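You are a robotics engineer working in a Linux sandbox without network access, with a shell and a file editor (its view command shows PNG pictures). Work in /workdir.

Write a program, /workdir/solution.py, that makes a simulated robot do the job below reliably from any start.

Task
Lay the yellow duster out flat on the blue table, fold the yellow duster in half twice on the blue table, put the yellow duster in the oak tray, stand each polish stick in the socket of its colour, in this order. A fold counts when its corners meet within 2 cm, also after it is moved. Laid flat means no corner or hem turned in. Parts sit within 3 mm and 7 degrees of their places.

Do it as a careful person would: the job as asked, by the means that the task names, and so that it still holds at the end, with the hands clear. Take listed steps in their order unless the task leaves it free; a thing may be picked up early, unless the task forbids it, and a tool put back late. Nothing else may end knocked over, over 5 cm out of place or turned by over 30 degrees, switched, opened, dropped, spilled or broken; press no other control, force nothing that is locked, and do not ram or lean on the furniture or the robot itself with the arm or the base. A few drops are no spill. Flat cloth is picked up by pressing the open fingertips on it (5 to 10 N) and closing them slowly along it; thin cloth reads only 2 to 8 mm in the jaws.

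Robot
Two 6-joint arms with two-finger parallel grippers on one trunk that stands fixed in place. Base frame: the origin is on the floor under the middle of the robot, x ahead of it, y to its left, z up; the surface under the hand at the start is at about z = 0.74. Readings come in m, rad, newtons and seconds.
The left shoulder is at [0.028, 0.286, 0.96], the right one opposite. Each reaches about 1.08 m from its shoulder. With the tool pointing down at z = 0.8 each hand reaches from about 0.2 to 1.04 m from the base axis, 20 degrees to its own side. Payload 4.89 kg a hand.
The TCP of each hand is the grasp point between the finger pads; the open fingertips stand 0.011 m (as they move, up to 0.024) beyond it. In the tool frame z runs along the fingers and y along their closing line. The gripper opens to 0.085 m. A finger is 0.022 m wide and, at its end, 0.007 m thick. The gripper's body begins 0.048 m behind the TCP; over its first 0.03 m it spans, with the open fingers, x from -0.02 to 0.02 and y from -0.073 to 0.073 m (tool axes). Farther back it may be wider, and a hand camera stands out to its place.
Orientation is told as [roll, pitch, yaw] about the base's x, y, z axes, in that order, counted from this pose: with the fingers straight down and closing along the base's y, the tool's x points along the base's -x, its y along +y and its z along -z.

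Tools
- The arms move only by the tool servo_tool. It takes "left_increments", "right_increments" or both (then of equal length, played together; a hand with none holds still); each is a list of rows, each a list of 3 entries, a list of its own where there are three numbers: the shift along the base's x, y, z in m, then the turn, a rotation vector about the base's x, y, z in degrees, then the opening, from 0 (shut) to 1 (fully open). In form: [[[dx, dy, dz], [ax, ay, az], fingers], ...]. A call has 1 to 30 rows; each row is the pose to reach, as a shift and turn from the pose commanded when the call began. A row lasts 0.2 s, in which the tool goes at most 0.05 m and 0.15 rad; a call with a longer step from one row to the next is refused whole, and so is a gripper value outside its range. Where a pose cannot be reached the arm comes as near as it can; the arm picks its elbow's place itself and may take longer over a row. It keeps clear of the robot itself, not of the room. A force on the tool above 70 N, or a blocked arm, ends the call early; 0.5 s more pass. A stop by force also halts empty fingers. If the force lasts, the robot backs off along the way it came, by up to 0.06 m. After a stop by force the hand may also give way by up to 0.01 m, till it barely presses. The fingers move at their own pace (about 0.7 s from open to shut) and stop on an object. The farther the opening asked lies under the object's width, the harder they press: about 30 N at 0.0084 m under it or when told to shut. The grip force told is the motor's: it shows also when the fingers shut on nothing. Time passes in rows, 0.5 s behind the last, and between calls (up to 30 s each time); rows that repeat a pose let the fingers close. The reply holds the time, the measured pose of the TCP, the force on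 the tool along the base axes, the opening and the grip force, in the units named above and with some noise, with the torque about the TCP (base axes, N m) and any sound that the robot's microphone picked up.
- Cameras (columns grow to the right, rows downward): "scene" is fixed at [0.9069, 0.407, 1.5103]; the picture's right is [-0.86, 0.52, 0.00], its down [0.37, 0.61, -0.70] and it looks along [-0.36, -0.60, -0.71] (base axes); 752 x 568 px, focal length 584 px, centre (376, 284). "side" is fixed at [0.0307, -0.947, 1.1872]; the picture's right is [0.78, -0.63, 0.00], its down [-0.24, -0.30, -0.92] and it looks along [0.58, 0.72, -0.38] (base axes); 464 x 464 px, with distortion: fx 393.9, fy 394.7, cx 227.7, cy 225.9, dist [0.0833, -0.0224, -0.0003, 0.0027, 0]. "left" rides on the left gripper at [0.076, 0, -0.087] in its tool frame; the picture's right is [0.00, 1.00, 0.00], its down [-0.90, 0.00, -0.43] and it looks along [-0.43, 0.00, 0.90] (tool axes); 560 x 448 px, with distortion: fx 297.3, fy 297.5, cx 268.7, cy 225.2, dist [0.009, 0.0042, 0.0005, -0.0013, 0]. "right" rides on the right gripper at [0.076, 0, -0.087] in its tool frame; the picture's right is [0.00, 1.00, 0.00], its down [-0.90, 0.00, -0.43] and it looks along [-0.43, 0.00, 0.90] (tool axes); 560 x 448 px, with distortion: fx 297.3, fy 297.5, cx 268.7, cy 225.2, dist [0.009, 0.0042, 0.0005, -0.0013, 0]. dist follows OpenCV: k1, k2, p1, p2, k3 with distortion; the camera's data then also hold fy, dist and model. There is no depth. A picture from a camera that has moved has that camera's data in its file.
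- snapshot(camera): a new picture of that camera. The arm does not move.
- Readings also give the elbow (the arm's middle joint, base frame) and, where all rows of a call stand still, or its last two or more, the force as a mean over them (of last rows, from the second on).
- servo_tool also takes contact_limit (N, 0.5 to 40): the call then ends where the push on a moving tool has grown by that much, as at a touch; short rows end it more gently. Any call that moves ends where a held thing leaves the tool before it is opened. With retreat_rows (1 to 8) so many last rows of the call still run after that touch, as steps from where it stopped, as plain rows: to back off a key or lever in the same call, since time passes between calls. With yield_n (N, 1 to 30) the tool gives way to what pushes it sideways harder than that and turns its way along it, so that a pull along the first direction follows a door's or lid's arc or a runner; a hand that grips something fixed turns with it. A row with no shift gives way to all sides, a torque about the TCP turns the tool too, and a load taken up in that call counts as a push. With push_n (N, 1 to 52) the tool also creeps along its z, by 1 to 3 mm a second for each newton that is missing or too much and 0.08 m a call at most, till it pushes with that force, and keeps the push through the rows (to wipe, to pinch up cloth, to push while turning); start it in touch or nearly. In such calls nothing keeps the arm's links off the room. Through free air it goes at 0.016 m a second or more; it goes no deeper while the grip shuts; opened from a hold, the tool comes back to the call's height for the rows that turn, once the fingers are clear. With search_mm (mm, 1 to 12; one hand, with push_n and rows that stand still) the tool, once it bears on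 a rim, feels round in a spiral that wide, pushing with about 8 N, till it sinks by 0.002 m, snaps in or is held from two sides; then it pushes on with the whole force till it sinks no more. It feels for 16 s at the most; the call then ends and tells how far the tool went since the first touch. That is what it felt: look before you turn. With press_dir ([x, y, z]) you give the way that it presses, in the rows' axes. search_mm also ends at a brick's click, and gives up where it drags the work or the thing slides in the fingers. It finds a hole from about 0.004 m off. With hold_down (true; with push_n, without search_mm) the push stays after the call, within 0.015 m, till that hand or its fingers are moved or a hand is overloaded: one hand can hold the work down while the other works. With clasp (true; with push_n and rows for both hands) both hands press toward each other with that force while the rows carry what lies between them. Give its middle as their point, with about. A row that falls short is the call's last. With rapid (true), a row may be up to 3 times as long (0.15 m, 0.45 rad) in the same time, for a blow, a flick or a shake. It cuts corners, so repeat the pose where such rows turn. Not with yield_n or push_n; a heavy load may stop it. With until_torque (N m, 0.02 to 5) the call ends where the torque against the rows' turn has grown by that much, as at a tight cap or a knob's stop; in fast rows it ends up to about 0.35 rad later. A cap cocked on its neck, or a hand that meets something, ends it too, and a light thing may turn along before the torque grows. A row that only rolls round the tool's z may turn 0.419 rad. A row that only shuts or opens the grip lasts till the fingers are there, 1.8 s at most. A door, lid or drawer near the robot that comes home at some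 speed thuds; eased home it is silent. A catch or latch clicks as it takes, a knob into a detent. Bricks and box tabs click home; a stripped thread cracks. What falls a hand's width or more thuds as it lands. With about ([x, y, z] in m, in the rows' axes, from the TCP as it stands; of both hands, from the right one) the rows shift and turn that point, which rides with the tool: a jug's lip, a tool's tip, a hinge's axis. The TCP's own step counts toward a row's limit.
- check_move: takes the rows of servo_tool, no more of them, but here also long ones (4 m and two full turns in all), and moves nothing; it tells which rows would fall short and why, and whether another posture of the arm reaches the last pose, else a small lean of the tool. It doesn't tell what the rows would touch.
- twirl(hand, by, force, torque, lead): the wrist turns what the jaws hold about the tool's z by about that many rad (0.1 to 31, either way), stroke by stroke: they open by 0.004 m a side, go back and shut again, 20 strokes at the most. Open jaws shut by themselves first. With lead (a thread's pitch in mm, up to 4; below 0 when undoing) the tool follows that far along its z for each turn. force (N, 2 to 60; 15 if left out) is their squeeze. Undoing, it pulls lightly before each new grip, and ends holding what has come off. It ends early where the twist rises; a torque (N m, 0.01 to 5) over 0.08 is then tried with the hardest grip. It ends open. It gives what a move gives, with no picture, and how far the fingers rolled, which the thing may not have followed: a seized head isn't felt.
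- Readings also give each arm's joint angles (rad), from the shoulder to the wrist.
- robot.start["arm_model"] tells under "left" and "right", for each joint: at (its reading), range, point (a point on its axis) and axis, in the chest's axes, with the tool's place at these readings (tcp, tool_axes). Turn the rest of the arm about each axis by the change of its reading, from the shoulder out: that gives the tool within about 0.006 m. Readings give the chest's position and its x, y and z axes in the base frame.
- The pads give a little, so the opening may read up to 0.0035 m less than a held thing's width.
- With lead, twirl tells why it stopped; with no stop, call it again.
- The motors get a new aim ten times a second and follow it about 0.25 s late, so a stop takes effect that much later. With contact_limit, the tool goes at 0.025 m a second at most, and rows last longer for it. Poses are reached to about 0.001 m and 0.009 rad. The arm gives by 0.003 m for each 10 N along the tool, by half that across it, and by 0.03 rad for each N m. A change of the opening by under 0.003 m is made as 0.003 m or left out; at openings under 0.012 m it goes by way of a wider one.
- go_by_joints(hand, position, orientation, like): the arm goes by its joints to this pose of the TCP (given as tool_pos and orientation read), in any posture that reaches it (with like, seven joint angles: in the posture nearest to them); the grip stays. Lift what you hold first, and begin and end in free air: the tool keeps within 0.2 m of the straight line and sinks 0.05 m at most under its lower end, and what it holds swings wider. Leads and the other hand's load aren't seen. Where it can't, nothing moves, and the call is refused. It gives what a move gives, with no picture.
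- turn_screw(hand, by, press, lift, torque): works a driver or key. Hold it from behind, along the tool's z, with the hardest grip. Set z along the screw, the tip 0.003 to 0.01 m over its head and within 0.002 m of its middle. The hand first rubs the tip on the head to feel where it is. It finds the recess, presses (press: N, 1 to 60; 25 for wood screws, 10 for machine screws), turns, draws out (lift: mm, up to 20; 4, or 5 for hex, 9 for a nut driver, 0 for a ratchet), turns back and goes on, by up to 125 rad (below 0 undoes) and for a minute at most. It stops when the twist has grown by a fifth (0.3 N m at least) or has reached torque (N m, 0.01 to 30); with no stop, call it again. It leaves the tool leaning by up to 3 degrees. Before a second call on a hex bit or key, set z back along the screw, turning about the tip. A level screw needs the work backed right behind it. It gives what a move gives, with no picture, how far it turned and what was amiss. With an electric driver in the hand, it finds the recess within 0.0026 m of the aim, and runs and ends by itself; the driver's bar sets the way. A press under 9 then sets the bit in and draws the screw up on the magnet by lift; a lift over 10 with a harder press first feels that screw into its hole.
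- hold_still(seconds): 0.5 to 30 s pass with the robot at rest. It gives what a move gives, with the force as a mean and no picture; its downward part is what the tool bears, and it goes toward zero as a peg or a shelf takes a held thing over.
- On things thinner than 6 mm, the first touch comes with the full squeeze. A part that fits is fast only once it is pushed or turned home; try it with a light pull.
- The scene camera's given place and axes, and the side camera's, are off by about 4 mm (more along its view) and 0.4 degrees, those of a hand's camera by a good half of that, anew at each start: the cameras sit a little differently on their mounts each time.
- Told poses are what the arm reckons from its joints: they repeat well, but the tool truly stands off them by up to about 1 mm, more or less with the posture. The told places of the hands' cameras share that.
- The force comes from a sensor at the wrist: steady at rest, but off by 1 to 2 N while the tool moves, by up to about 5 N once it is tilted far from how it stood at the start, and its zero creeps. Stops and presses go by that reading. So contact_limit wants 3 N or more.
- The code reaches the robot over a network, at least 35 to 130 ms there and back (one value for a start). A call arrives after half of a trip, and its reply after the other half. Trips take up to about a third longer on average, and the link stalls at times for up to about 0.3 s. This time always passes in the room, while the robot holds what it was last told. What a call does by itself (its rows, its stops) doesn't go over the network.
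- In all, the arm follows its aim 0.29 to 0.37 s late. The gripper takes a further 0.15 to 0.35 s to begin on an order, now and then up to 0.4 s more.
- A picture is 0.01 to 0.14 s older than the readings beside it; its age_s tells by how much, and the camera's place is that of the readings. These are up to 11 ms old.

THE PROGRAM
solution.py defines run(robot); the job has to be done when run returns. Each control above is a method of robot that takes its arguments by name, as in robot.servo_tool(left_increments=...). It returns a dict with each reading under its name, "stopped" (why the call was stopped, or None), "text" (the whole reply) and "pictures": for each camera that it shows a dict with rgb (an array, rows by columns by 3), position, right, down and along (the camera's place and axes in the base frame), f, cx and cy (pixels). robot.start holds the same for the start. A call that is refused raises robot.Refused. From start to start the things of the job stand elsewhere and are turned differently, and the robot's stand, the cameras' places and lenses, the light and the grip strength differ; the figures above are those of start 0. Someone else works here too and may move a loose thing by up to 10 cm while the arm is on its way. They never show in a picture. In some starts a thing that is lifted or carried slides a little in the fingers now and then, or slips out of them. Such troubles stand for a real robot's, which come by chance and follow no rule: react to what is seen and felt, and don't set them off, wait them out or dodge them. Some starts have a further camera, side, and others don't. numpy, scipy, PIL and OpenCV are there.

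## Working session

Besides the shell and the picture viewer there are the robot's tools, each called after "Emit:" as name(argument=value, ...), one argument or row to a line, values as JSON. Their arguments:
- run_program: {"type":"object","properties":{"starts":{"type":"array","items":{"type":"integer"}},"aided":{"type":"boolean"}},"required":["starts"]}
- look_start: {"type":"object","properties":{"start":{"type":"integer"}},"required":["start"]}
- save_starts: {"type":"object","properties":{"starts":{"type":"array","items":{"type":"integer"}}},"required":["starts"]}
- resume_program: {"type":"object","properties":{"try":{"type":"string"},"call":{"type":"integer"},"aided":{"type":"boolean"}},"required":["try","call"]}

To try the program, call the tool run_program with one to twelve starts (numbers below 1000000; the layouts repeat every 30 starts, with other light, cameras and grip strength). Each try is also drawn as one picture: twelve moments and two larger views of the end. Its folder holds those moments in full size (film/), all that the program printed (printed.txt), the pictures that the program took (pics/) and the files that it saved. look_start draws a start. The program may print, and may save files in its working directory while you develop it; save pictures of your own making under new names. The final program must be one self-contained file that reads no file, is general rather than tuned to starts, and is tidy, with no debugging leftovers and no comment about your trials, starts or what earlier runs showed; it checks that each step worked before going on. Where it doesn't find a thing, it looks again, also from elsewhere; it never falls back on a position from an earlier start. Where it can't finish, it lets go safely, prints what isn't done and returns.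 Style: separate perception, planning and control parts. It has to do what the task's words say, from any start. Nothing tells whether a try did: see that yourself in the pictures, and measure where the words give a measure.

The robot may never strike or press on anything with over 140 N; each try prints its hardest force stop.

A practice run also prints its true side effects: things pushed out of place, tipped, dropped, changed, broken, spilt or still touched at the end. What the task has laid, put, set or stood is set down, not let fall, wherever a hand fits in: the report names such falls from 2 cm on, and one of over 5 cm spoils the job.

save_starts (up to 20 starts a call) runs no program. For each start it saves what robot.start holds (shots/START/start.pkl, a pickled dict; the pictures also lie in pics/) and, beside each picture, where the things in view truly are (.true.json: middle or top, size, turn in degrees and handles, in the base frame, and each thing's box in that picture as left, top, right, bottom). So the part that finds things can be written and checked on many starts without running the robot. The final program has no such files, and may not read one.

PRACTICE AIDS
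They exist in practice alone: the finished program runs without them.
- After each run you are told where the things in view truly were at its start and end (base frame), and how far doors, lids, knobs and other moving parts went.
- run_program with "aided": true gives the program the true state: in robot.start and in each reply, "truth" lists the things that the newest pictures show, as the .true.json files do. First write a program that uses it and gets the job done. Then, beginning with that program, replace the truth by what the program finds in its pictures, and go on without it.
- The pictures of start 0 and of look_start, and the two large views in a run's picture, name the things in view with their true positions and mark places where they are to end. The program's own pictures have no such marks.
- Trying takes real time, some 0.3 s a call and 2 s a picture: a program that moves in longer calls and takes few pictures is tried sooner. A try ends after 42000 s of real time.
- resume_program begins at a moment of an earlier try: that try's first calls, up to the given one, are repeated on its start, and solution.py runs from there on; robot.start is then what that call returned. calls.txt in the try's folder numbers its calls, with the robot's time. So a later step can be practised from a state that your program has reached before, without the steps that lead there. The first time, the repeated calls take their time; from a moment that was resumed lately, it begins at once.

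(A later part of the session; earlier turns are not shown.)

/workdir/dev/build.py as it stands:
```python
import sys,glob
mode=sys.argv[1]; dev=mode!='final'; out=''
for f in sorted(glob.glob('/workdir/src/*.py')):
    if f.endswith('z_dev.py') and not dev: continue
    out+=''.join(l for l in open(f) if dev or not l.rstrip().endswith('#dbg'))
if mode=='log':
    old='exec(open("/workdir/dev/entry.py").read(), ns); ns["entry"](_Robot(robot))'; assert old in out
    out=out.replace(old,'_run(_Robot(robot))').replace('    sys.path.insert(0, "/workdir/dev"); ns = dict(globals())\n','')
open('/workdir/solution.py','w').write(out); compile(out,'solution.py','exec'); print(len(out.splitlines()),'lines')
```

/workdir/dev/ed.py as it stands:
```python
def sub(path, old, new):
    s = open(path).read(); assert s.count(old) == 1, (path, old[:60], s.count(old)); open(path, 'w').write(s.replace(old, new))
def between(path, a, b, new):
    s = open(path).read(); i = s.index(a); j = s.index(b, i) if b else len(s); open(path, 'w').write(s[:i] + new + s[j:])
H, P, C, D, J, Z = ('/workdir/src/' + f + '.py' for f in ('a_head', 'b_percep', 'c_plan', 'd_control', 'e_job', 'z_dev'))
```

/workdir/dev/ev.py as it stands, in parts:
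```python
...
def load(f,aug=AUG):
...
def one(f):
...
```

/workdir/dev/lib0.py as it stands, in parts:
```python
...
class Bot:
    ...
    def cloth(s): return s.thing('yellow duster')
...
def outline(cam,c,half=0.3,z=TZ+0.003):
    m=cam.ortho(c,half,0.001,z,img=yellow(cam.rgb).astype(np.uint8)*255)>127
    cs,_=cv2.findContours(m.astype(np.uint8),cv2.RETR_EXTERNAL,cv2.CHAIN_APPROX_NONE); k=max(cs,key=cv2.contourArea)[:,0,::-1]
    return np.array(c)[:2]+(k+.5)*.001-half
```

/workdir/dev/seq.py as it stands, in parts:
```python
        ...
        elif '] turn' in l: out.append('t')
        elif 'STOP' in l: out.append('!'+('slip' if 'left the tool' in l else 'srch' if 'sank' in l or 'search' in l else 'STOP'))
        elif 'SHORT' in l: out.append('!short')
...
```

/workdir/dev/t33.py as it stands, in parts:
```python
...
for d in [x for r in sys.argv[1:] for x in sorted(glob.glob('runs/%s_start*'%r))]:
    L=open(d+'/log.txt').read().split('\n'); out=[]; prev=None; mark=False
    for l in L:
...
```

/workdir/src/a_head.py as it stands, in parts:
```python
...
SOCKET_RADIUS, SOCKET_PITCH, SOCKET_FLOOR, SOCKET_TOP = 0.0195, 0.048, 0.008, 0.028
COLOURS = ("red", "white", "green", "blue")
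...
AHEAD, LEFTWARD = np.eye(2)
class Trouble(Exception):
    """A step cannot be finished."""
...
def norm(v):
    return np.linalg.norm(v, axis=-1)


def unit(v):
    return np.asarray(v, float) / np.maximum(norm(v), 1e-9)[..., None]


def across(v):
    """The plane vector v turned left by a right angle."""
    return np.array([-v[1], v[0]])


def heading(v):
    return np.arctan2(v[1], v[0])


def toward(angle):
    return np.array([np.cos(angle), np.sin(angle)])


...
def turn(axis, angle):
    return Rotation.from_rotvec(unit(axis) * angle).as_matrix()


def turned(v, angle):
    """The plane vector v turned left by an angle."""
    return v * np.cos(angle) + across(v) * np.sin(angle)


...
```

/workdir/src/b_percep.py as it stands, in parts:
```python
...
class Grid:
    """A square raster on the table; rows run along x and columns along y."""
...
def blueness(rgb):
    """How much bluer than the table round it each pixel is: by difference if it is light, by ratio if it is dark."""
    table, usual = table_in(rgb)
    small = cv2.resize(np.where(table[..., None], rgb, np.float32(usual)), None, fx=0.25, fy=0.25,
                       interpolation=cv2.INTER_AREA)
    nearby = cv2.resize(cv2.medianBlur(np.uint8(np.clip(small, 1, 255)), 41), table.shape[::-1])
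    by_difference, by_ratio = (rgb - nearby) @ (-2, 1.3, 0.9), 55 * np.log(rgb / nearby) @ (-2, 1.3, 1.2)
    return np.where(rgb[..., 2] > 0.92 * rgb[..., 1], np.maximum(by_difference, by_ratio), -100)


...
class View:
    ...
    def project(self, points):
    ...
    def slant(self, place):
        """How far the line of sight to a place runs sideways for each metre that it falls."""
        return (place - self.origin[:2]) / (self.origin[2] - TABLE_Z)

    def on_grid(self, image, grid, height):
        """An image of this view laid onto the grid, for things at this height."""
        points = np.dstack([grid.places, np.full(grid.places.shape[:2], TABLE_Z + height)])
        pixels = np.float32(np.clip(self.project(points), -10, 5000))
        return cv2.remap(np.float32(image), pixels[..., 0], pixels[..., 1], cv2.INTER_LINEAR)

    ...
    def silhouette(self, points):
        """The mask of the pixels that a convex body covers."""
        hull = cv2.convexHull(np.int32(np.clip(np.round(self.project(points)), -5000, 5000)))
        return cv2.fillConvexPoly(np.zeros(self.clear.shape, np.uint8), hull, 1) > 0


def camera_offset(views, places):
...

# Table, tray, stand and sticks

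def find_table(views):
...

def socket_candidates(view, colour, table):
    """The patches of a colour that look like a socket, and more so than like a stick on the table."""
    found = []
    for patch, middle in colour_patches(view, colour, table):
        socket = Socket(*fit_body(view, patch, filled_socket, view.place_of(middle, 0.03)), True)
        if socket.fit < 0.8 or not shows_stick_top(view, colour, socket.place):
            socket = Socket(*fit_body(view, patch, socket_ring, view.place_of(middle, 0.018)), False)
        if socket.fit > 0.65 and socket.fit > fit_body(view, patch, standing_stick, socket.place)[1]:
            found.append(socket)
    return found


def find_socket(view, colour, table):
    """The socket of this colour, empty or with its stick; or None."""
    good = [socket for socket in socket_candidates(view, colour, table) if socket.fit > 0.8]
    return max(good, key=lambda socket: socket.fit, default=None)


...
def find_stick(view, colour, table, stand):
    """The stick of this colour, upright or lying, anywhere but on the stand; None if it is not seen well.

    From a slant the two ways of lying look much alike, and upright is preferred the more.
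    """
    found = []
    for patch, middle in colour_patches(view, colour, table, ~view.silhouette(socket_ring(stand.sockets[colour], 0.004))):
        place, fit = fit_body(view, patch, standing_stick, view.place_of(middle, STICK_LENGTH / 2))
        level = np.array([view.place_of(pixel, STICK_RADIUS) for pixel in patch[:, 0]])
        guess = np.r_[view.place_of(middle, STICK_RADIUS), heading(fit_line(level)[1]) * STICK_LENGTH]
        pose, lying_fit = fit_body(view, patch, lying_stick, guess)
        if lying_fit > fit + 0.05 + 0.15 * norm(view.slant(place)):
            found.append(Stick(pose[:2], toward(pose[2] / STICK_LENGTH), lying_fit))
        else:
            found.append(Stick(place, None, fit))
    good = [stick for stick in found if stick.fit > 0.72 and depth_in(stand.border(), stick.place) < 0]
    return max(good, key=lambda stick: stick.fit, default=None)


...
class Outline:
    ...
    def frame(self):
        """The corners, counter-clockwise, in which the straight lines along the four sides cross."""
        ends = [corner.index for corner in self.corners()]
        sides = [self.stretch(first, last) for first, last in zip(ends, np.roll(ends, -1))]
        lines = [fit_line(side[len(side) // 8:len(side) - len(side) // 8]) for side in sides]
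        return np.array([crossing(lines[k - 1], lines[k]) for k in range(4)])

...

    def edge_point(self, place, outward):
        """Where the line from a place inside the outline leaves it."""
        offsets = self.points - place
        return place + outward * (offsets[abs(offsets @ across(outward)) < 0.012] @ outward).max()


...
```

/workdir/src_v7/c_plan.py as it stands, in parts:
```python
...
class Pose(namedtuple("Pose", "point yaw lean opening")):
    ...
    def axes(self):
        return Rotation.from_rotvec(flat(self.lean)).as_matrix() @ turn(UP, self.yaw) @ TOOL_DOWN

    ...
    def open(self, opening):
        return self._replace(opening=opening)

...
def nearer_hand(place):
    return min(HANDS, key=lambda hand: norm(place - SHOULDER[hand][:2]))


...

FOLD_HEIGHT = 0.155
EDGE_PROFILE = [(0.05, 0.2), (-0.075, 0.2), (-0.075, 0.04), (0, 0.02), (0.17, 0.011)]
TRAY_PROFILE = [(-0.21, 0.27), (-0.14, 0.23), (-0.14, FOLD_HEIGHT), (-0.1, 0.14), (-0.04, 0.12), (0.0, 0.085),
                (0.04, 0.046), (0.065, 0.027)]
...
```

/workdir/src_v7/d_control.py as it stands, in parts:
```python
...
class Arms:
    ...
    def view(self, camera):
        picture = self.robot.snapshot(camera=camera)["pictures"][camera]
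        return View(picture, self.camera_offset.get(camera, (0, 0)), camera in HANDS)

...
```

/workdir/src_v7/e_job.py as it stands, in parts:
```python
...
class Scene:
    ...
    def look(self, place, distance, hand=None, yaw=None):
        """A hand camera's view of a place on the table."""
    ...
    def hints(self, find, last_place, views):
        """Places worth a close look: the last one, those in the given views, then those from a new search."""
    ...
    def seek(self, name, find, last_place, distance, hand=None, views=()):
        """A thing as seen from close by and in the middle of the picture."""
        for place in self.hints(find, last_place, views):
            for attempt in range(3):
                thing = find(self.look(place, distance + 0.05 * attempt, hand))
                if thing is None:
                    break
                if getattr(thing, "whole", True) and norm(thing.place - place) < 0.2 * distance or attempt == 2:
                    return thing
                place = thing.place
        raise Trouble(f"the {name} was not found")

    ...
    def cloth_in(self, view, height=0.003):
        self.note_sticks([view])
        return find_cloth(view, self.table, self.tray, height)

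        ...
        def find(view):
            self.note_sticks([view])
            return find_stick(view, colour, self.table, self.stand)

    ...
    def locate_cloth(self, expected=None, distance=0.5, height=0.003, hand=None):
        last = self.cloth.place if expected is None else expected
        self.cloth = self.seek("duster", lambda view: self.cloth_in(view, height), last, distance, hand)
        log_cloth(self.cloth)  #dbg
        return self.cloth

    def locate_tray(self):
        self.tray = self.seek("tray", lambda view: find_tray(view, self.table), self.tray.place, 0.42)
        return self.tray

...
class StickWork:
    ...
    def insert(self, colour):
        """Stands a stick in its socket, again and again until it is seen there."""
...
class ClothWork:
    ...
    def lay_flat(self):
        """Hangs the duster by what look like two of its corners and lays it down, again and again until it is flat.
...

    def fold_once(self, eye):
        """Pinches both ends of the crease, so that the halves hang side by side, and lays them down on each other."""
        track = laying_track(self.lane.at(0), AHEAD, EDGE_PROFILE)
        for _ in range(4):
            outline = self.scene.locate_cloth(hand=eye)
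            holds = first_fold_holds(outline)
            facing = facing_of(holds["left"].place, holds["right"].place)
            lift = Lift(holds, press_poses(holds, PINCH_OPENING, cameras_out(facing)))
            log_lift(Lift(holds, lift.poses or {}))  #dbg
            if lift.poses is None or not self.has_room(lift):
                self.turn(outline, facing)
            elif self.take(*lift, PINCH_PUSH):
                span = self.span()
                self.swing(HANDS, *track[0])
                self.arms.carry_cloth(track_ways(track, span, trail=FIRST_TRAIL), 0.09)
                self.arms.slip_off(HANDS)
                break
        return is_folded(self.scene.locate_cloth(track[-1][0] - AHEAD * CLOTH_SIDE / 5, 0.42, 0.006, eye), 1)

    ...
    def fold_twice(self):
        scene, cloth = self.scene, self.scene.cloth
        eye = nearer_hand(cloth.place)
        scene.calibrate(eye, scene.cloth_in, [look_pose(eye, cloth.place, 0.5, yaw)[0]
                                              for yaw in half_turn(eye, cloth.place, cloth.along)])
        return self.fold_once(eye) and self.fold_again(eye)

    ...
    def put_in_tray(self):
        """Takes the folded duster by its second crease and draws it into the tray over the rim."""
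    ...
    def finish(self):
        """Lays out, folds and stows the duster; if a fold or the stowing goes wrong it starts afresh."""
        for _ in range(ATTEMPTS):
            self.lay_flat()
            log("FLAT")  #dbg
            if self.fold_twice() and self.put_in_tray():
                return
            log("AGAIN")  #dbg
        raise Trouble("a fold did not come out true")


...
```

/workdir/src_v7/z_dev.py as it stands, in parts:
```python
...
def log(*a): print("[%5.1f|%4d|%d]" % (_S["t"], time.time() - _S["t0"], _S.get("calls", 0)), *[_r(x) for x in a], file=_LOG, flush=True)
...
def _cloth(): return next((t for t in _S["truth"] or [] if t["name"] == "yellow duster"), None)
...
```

```bash
cd /workdir && python3 - <<'E'
import sys; sys.path.insert(0,'dev')
from ed import *
sub(P,'''        hull = cv2.convexHull(np.int32(np.clip(np.round(self.project(points)), -5000, 5000)))
        return cv2.fillConvexPoly(np.zeros(self.clear.shape, np.uint8), hull, 1) > 0
''','''        hull = cv2.convexHull(np.int32(np.clip(np.round(self.project(points)), -5000, 5000)))
        in_front = ((points - self.origin) @ self.axes[2]).min() > 0.03
        return cv2.fillConvexPoly(np.zeros(self.clear.shape, np.uint8), hull, int(in_front)) > 0
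''')
sub(P,'''def socket_candidates(view''','''def has_neighbour(view, place):
    """Whether something other than the table adjoins a place, as the rest of the stand does each socket."""
    grid = Grid(place, 0.05, 0.002)
    ring = abs(norm(grid.places - place) - 0.038) < 0.012
    return (abs(view.on_grid(view.strength["blue"], grid, SOCKET_FLOOR)[ring]) > 15).mean() > 0.12


def socket_candidates(view''')
sub(P,'''if socket.fit > 0.8]
    return max''','''if socket.fit > 0.8
            and has_neighbour(view, socket.place)]
    return max''')
sub(P,"rgb[..., 2] > 0.92 * rgb[..., 1], np.maximum","(rgb[..., 2:] > (1.15, 0.92) * rgb[..., :2]).all(-1), np.maximum")
sub(P,"stick.fit > 0.72 and","stick.fit > 0.76 and")
E
python3 - <<'E'
import sys,pickle; sys.path.insert(0,'dev')
from ev import *
R=pickle.load(open('dev/ev.pkl','rb'))
for f in {r[0] for r in R if r[3]!='ok' and r[1]!='cloth'}:
    for r in one(f):
        if r[3]!='ok': print(r[0][5:],*r[1:4],round(r[4],2),r[5].round(3),round(r[6],3))
def share(r):
    v=load(r[0])[0]; grid=Grid(r[5],.05,.002); ring=abs(norm(grid.places-r[5])-.038)<.012; s=v.on_grid(v.strength["blue"],grid,SOCKET_FLOOR)[ring]; return (s<-15).mean(),(abs(s)>15).mean()
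for c in COLOURS: print(c,np.percentile([share(r) for r in R[::2] if r[1] in('socket','filled') and r[2]==c and r[3]=='ok'],[0,5,50],axis=0).round(2).T.tolist())
print(np.round([share(r) for r in R if r[1]=='socket' and r[3]=='FALSE'],2).tolist())
E
```

```text
059_start122/p022_left.png stick green FALSE 0.95 [0.614 0.255] 0.002
068_start180/p034_right.png socket blue FALSE 0.83 [0.634 0.251] 0.87
061_start157/p040_right.png stick green FALSE 0.83 [ 0.645 -0.428] 0.017
/1071/pics/000_left.png socket blue FALSE 0.81 [0.701 0.337] 0.804
/1089/pics/000_left.png socket blue FALSE 0.8 [0.795 0.467] 0.643
/1023/pics/000_left.png socket blue FALSE 0.85 [0.677 0.404] 0.822
/38/pics/000_left.png socket blue FALSE 0.85 [0.701 0.212] 0.779
061_start176/p044_right.png stick green miss 0 [ 0.99 -0.34] 9
red [[0.24, 0.28, 0.36], [0.24, 0.28, 0.36]]
white [[0.43, 0.46, 0.54], [0.43, 0.46, 0.54]]
green [[0.33, 0.37, 0.48], [0.44, 0.46, 0.55]]
blue [[0.26, 0.28, 0.39], [0.26, 0.28, 0.39]]
[[0.0, 0.14], [0.0, 0.0], [0.0, 0.12], [0.0, 0.14], [0.0, 0.14], [0.0, 0.0], [0.0, 0.14]]
```

```bash
cd /workdir && python3 - <<'E'
import sys; sys.path.insert(0,'dev')
from ed import *
sub(P,'''    """Whether something other than the table adjoins a place, as the rest of the stand does each socket."""''','''    """Whether something less blue than the table adjoins a place, as the rest of the stand does each socket."""''')
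sub(P,'''(abs(view.on_grid(view.strength["blue"], grid, SOCKET_FLOOR)[ring]) > 15)''','''(view.on_grid(view.strength["blue"], grid, SOCKET_FLOOR)[ring] < -15)''')
import glob,json,re,numpy as np
for d in sorted(glob.glob('runs/0[3567][14689]_start*')):
    try: L=open(d+'/log.txt').read().split('\n')
    except: continue
    for i,l in enumerate(L):
        if (m:=re.search(r'\] grasp \w+ ([\d.]+)',l)) and abs(float(m[1])-.026)>.005 or 'left the tool' in l and 'grasp' in ''.join(L[i-2:i]) or 'STOP' in l and 'shift' in L[i-1]:
            a=[x for x in L[:i] if '] stick' in x][-1]; b=next((x for x in L[i:] if '] stick' in x),'')
            print(d[5:],l.split('] ',1)[1][:30],a.split('] stick ')[1].split(' ')[0],a[a.rindex('[['):],b[b.rfind('[['):])
E
sed -n 3,14p runs/074_start215/log.txt | cut -c1-160 | grep -v stick; grep -m3 -A3 LIFT runs/074_start215/log.txt | cut -c1-170 | head -8
```

```text
034_start0 STOP row 7 (left hand): the he red [[0.795, 0.106, 0.77], 0] [[0.768, 0.12, 0.77], 0]
034_start2 STOP row 6 (left hand): the he green [[0.879, 0.485, 0.77], 0] [[0.885, 0.483, 0.77], 0]
059_start122 STOP row 5 (left hand): the he green [[0.879, 0.485, 0.77], 0] [[0.903, 0.509, 0.753], 90]
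059_start122 STOP row 5 (left hand): the he white [[0.807, 0.353, 0.77], 0] [[0.803, 0.36, 0.77], 0]
059_start136 STOP row 15 (right hand): the  white [[0.809, -0.075, 0.77], 0] [[0.767, -0.354, 0.77], 0]
059_start149 STOP row 15 (right hand): the  red [[0.67, 0.185, 0.77], 0] [[0.72, -0.165, 0.753], 90]
061_start157 STOP row 4 (right hand): the h green [[0.573, -0.379, 0.77], 0] [[0.639, -0.412, 0.753], 90]
061_start178 STOP row 6 (right hand): the h white [[0.746, -0.032, 0.77], 0] [[0.744, -0.054, 0.77], 0]
061_start178 STOP row 20 (right hand): the  white [[0.744, -0.054, 0.77], 0] [[0.675, -0.534, 0.753], 90]
068_start190 STOP row 2 (right hand): the h white [[0.718, 0.13, 0.77], 0] [[0.828, -0.23, 0.77], 0]
068_start192 STOP row 1 (right hand): the h green [[0.55, 0.321, 0.77], 0] [[0.653, -0.228, 0.753], 90]
074_start223 STOP row 1 (left hand): the he green [[0.689, 0.075, 0.77], 0] [[0.701, 0.257, 0.77], 0]
[ 21.6|  22|16] CLOTH pic8 cover 0.34 rect 213 x 177 fill 0.78 whole 1 sides [124, 198, 125, 159] diag [225, 209] blunt [0, 2, 4, 1] ang [123, 90, 100, 136]
[ 21.6|  22|16]    true open 0.34 top 60 gaps [132, 117, 64, 148, 161, 76] z [1, 1, 36, 1]
[ 24.8|  28|18] shift white left [[0.772, 0.21, 0.773], 0.0, [0.0, -0.0], 0.046] [0.52, 0.33] 0.006
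[ 31.4|  32|21] grasp left 0.026 22.1
[ 35.8|  37|23] set down [0.096, 0.048, -0.3]
[ 43.6|  45|29] shift green left [[0.855, 0.129, 0.773], 0.0, [0.0, -0.0], 0.046] [0.86, 0.31] 0.006
[ 51.9|  50|32] grasp left 0.026 21.6
[ 55.8|  54|34] set down [-0.448, -0.052, -0.1]
[106.7| 109|62] LIFT {'left': [[0.461, 0.177], -0.442, 0.058], 'right': [[0.608, 0.09], 2.7, 0.058]}
[119.2| 137|65] pinch [['left', 2.9, 7.1], ['right', 1.6, 2.3]]
[120.9| 147|66] again left 2.4 21.6
[123.1| 158|67] again right 0.0 17.4
--
[151.2| 220|79] LIFT {'left': [[0.633, 0.08], -1.249, 0.0], 'right': [[0.623, -0.12], 1.107, 0.0]}
[161.5| 252|82] pinch [['left', 3.6, 8.5], ['right', 3.2, 22.0]]
[163.2| 265|83] again left 2.9 22.2
```

```bash
cd /workdir && cat dev/entry.py; sed -n 1,60p dev/xp.py | cut -c1-220
```

```text
def entry(robot):
    exec(open('/workdir/dev/xp.py').read(), globals())
    q = open('/workdir/dev/queue.txt').read().strip().split('\n')
    open('/workdir/dev/queue.txt', 'w').write('\n'.join(q[1:]))
    log("EXP", q[0]); setup(robot); exec(q[0], globals())
import glob
mm = lambda X: np.int32(np.round(np.array(X) * 1e3)).tolist()
def setup(robot):
    global arms, scene, cw, sticks
    arms = Arms(robot); n = int(os.getcwd().split('start')[1].split('_')[0]) % 30; T = {}
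    for f in glob.glob('/workdir/shots/%d/pics/*.true.json' % n):
        for t in json.load(open(f))['things']: T[t['name']] = t
    scene = Scene.__new__(Scene); scene.arms = arms; scene.sticks = {}; tb = np.array(T['blue table']['top'][:2])
    scene.table = box(tb, AHEAD, .68, 1.21); scene.tray = Tray(np.array(T['duster tray']['top'][:2]), toward(wrap(np.radians(T['duster tray']['yaw']), np.pi / 2)))
    sp = np.array(T['polish stick stand']['centre'][:2]) if 'polish stick stand' in T else tb - (.01, .29)
    scene.stand = Stand(sp, LEFTWARD, {c: sp + LEFTWARD * (k - 1.5) * SOCKET_PITCH for k, c in enumerate(COLOURS)})
    scene.note_sticks = lambda views: None
    sticks = StickWork(arms, scene); cw = ClothWork(arms, scene, sticks)
def truth(cam='scene'):
    for c in (cam, 'left', 'right', 'scene'):
        peek(arms, c)
        if _cloth(): return np.array(_cloth()['own_corners']) - TABLE_Z * UP, _cloth()['top_z'] - TABLE_Z
    return np.zeros((4, 3)), 0
def layers(A, f):
    """corner indices: near top, near bottom, far bottom, far top"""
    order = np.argsort(A[:, :2] @ f); near, far = order[:2], order[2:]
    return [i for i in near if i in TOP] + [i for i in near if i not in TOP] + [i for i in far if i not in TOP] + [i for i in far if i in TOP]
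def report(tag, L, u=AHEAD, cam='scene'):
    B, top = truth(cam); X = B[L] - B[L[1:3]].mean(0)
    log(tag, 'x', mm(X[:, :2] @ u), 'y', mm(X[:, :2] @ across(u)), 'z', mm(B[L, 2]), 'top', mm(top), 'g%d' % (norm(B[:, None] - B).max() * 1e3))
    return B
def gather(tag, A, L, f):
    B, top = truth(); d = (B - A)[L][:, :2] @ f * np.array([1, 1, -1, -1])
    log(tag, 'gather', mm(d), 'top', mm(top), 'w', [round(arms.width(h) * 1e3, 1) for h in HANDS], 'sq', [arms.squeeze(h) for h in HANDS], 'fz', [arms.state[h + '_ft_force'][2] for h in HANDS])
def strip(k=0):
    global A, L, F, O, TOP, EYE
    i = json.load(open('/workdir/dev/resume.json'))['%s.%d' % (os.getcwd().split('start')[1].split('_')[0], k)]; TOP, EYE = set(i['top']), i['eye']
    for h, v in i['off'].items(): arms.camera_offset[h] = np.array(v)
    A, _ = truth(EYE); O = scene.cloth = scene.cloth_in(arms.view(EYE)); F = -LEFTWARD; L = layers(A, F)
G = Arms.move.__globals__
def rep(tag, u=AHEAD):
    B, top = truth(); X = (B[L] - B[L[1:3]].mean(0))[:, :2] @ np.array([u, across(u)]).T
    log('=' + tag, 'top', mm(X[0]), 'in', mm(X[2] - X[1]), 'bot', mm(X[3]), 'g%d' % (norm(X[:, None] - X).max() * 1e3), 'h%d' % (top * 1e3))
def zipit(insets=(.048, .075), firmly=True):
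    fold = plan_second_fold(O, cw.lane, scene.tray); hand = fold.hand; p = fold.pinch
    cw.take({hand: Hold(p.point[:2], p.closing, np.zeros(2))}, {hand: p}, DEEP_PUSH, firmly)
    for d in insets: arms.step_along(hand, fold.clamps[0].at(p.point + unit(fold.clamps[0].point - p.point) * (d - .021), CLAMP_HEIGHT))
    return hand, p.yaw - np.pi / 2
def lays(hand, facing, trails, speed=.09):
    c = Clamp(0, np.pi / 2); track = laying_track(cw.lane.at(0, -.11), AHEAD, EDGE_PROFILE)
    for t in trails:
        here = arms.pose(hand).point[:2] - (facing == 0) * .06 * AHEAD
        arms.carry_cloth({hand: c.swing(here, facing, *track[0]) + [c.pose(*s, 0, t * (s[1] < .1)) for s in track[1:]] + [c.pose(*track[-1], 0)]}, speed); facing = 0; rep('edge%.1f' % t)
    arms.let_go([hand]); return scene.locate_cloth(track[-1][0] - AHEAD * .06, .33, .006, EYE)
LOW = [(-.21, .23), (-.21, .075), (-.11, .055), (.02, .045), (.064, .027)]
def stows(o, variants):
    tray = scene.tray; sc = plan_scoop(o, tray); hand = sc.hand; arms.scoop(hand, sc.approach, sc.closing); arms.carry_cloth({hand: [sc.lifted]}, .09)
    for k, (d, t) in enumerate(variants):
        s = sc._replace(inward=-LEFTWARD if d == 'y' else AHEAD, trail=t); u = side_toward(tray.along, s.inward); way = s.way_into(tray)
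        if d == 'low': way = [s.clamp.pose(p, h, heading(u), t * (h < .1)) for p, h in laying_track(tray.place, u, LOW)]
        arms.carry_cloth({hand: way}, .08); rep('tray %s %.1f w%.1f' % (d, t, arms.width(hand) * 1e3), u)
        if k < len(variants) - 1: arms.carry_cloth({hand: [s.clamp.pose(tray.place, .22, heading(u))]}, .09)
    arms.slip_off([hand]); rep('free', u)
def flat_on(k=0):
    global EYE
```

```bash
cd /workdir && python3 - <<'E'
import sys; sys.path.insert(0,'dev')
from ed import *
sub(P,'''    def edge_point(self''','''    def farthest(self, direction):
        """The middle of that part of the outline which lies farthest in a direction."""
        runs = self.points @ direction
        return self.points[runs > runs.max() - 0.0015].mean(0)

    def edge_point(self''')
sub(P,'''# Table, tray, stand and sticks
''','''def parallax_height(views, places):
    """How high a point is that two views put at these places on the table."""
    spread = views[1].slant(places[1]) - views[0].slant(places[0])
    return (places[1] - places[0]) @ spread / (spread @ spread)


# Table, tray, stand and sticks
''')
sub(J,'''    def locate_tray(self):''','''    def corner_height(self, side):
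        """How far the flat duster's corner on this side stands up, as seen from left and right of its diagonal."""
        corner = max(self.cloth.frame(), key=side.dot)
        hand, outward = nearer_hand(corner), unit(corner - self.cloth.place)
        views = [self.look(corner - outward * 0.06 + across(outward) * offset, 0.27, hand, heading(-outward))
                 for offset in (0.15, -0.15)]
        outlines = [self.cloth_in(view, 0.0) for view in views]
        height = parallax_height(views, [outline.farthest(outward) for outline in outlines]) if all(outlines) else 0.0
        log("curl", round(height * 1e3, 1), _cloth() and [round(c[2] * 1e3 - 740) for c in _cloth()["own_corners"] if norm(c[:2] - corner) < 0.05])  #dbg
        return height

    def locate_tray(self):''')
sub(J,'''    def fold_once(self, eye):''','''    def turn_curl_away(self):
        """Turns the flat duster if the corner that would end on top curls up, since it would not meet the others."""
        for _ in range(3):
            if self.scene.corner_height(TOP_CORNER) < 0.008 or not self.turn(self.scene.cloth, self.lane.facing + np.pi / 2):
                return
            self.lay_flat()

    def fold_once(self, eye):''')
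sub(J,'''            self.lay_flat()
            log("FLAT")''','''            self.lay_flat()
            self.turn_curl_away()
            log("FLAT")''')
sub(C,'''FOLD_HEIGHT = 0.155
''','''FOLD_HEIGHT = 0.155
TOP_CORNER = LEFTWARD - AHEAD                       # points to the flat duster's corner that both folds leave on top
''')
between(J,'''        for place in self.hints(find, last_place, views):''','''        raise Trouble(f"the {name} was not found")''','''        for tries, place in enumerate(self.hints(find, last_place, views)):
            aside = toward(2.4 * tries) * 0.2 * distance * (tries % 3 == 2)        # sheen may hide it from right above
            for attempt in range(3):
                thing = find(self.look(place + aside, distance + 0.05 * attempt, hand))
                if thing is None:
                    break
                if getattr(thing, "whole", True) and norm(thing.place - place) < 0.2 * distance or attempt == 2:
                    return thing
                place = thing.place
''')
open('dev/xp.py','a').write('''
def curls():
    scene.cloth = scene.cloth_in(arms.view('scene')); scene.locate_cloth()
    for k in range(4): scene.corner_height(turned(TOP_CORNER, k * np.pi / 2))
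    cw.turn_curl_away(); log("FLAT"); log(cw.fold_twice() and cw.put_in_tray())
''')
E
python3 dev/build.py dev; printf 'curls()\n' > dev/queue.txt; cat dev/last.sh
```

```text
2083 lines
#!/bin/bash
for d in $(ls -d runs/* | tail -n $1); do echo "# ${d:5:3}"; grep -v "\] \[0\.\|END\|clamp\|tray seen\|under\|scoop plan\|CLOTH\|true open" $d/log.txt | sed 's/^\[[^]]*\] //; s/, / /g' | cut -c1-170; done; date +%T
```

Emit:
resume_program(
  try="068_start185",
  call=224,
  aided=true,
)

```text
start 185: the program ran to its end; ended at 759 s after 92 calls; force stops 0; side effects: none; picture: runs/080_start185/film.png
truly, at the start (base frame, m): yellow duster middle [0.537, 0.131, 0.758], its own corners [[0.579, 0.188, 0.741], [0.606, 0.058, 0.741], [0.482, 0.131, 0.776], [0.515, 0.191, 0.741]], 34% lying open; blue table top [0.748, -0.155, 0.74], turned -90.0 degrees; duster tray top [0.555, -0.433, 0.745], turned -83.0 degrees; red polish stick middle [0.665, -0.054, 0.77], turned -151.0 degrees; white polish stick middle [0.772, 0.212, 0.77], turned 158.0 degrees; green polish stick middle [0.854, 0.129, 0.77], turned -165.0 degrees; blue polish stick middle [0.743, 0.006, 0.77], turned -5.0 degrees; oak tray middle [0.555, -0.433, 0.754], turned -83.0 degrees; polish stick stand middle [0.738, -0.445, 0.754], turned -90.0 degrees
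truly, at the end (base frame, m): yellow duster middle [0.554, -0.436, 0.749], its own corners [[0.481, -0.371, 0.748], [0.48, -0.37, 0.749], [0.479, -0.376, 0.751], [0.481, -0.374, 0.746]], 27% lying open; blue table top [0.748, -0.155, 0.74], turned -90.0 degrees; duster tray top [0.555, -0.433, 0.745], turned -83.0 degrees; red polish stick middle [0.943, -0.32, 0.77], turned -151.0 degrees; white polish stick middle [0.52, 0.339, 0.77], turned 158.0 degrees; green polish stick middle [0.86, 0.319, 0.77], turned -165.0 degrees; blue polish stick middle [0.861, -0.32, 0.77], turned -5.0 degrees; oak tray middle [0.555, -0.433, 0.754], turned -83.0 degrees; polish stick stand middle [0.738, -0.445, 0.754], turned -90.0 degrees
```

```bash
cd /workdir && grep -v "CLOTH\|pinch\|again\|clamp" runs/075*/log.txt | cut -c1-150
```

```text
grep: runs/075*/log.txt: No such file or directory
```

```bash
cd /workdir && grep -v "CLOTH\|pinch\|again\|clamp\|scoop\|under\|tray seen" runs/080*/log.txt | cut -c1-130
```

```text
[  0.0|   0|0] EXP curls()
[  0.0|   0|0] [0.408, 0.0, 0.45]
[569.3|   3|3]    true open 1.00 top 14 gaps [292, 412, 288, 293, 411, 292] z [1, 14, 1, 1]
[576.0|   9|7] curl 14.4 [14]
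[582.1|  14|11] curl 1.2 [1]
[588.1|  18|15] curl 0.9 [1]
[595.3|  24|19] curl 3.1 [1]
[601.3|  29|23] curl 14.1 [14]
[601.3|  29|23] turn -1.571 [0.8, -0.7]
[619.0|  53|30]    true open 1.00 top 13 gaps [289, 409, 293, 295, 412, 285] z [1, 13, 1, 1]
[623.3|  56|32]    true open 1.00 top 13 gaps [289, 409, 293, 295, 412, 285] z [1, 13, 1, 1]
[629.9|  62|36] curl 3.6 [1]
[629.9|  62|36] FLAT
[640.2|  70|41] camera offset right [-2.043, 3.18]
[641.7|  71|43]    true open 1.00 top 13 gaps [289, 409, 293, 295, 412, 285] z [1, 13, 1, 1]
[641.7|  72|43] LIFT {'left': [[0.626, 0.129], -1.476, 0.0], 'right': [[0.651, -0.134], 1.665, 0.0]}
[678.8| 153|55]    true open 0.52 top 7 gaps [294, 294, 2, 2, 293, 293] z [1, 1, 3, 3]
[680.4| 154|57]    true open 0.52 top 7 gaps [294, 294, 2, 2, 293, 293] z [1, 1, 3, 3]
[680.4| 154|57] fold2 ['right', -0.001, 0.0]
[721.7| 275|70] held 4.3 38.0
[726.3| 282|74]    true open 0.26 top 17 gaps [4, 5, 4, 3, 7, 8] z [2, 4, 5, 1]
[731.8| 287|78]    true open 0.26 top 17 gaps [4, 5, 4, 3, 7, 8] z [2, 4, 5, 1]
[752.9| 367|86] laid 4.0 37.6
[758.5| 379|91]    true open 0.27 top 19 gaps [1, 6, 3, 6, 5, 5] z [8, 9, 11, 6]
[758.5| 379|91] True
[758.5| 379|91] END
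```

```bash
cd /workdir && python3 dev/build.py log
```

```text
2082 lines
```

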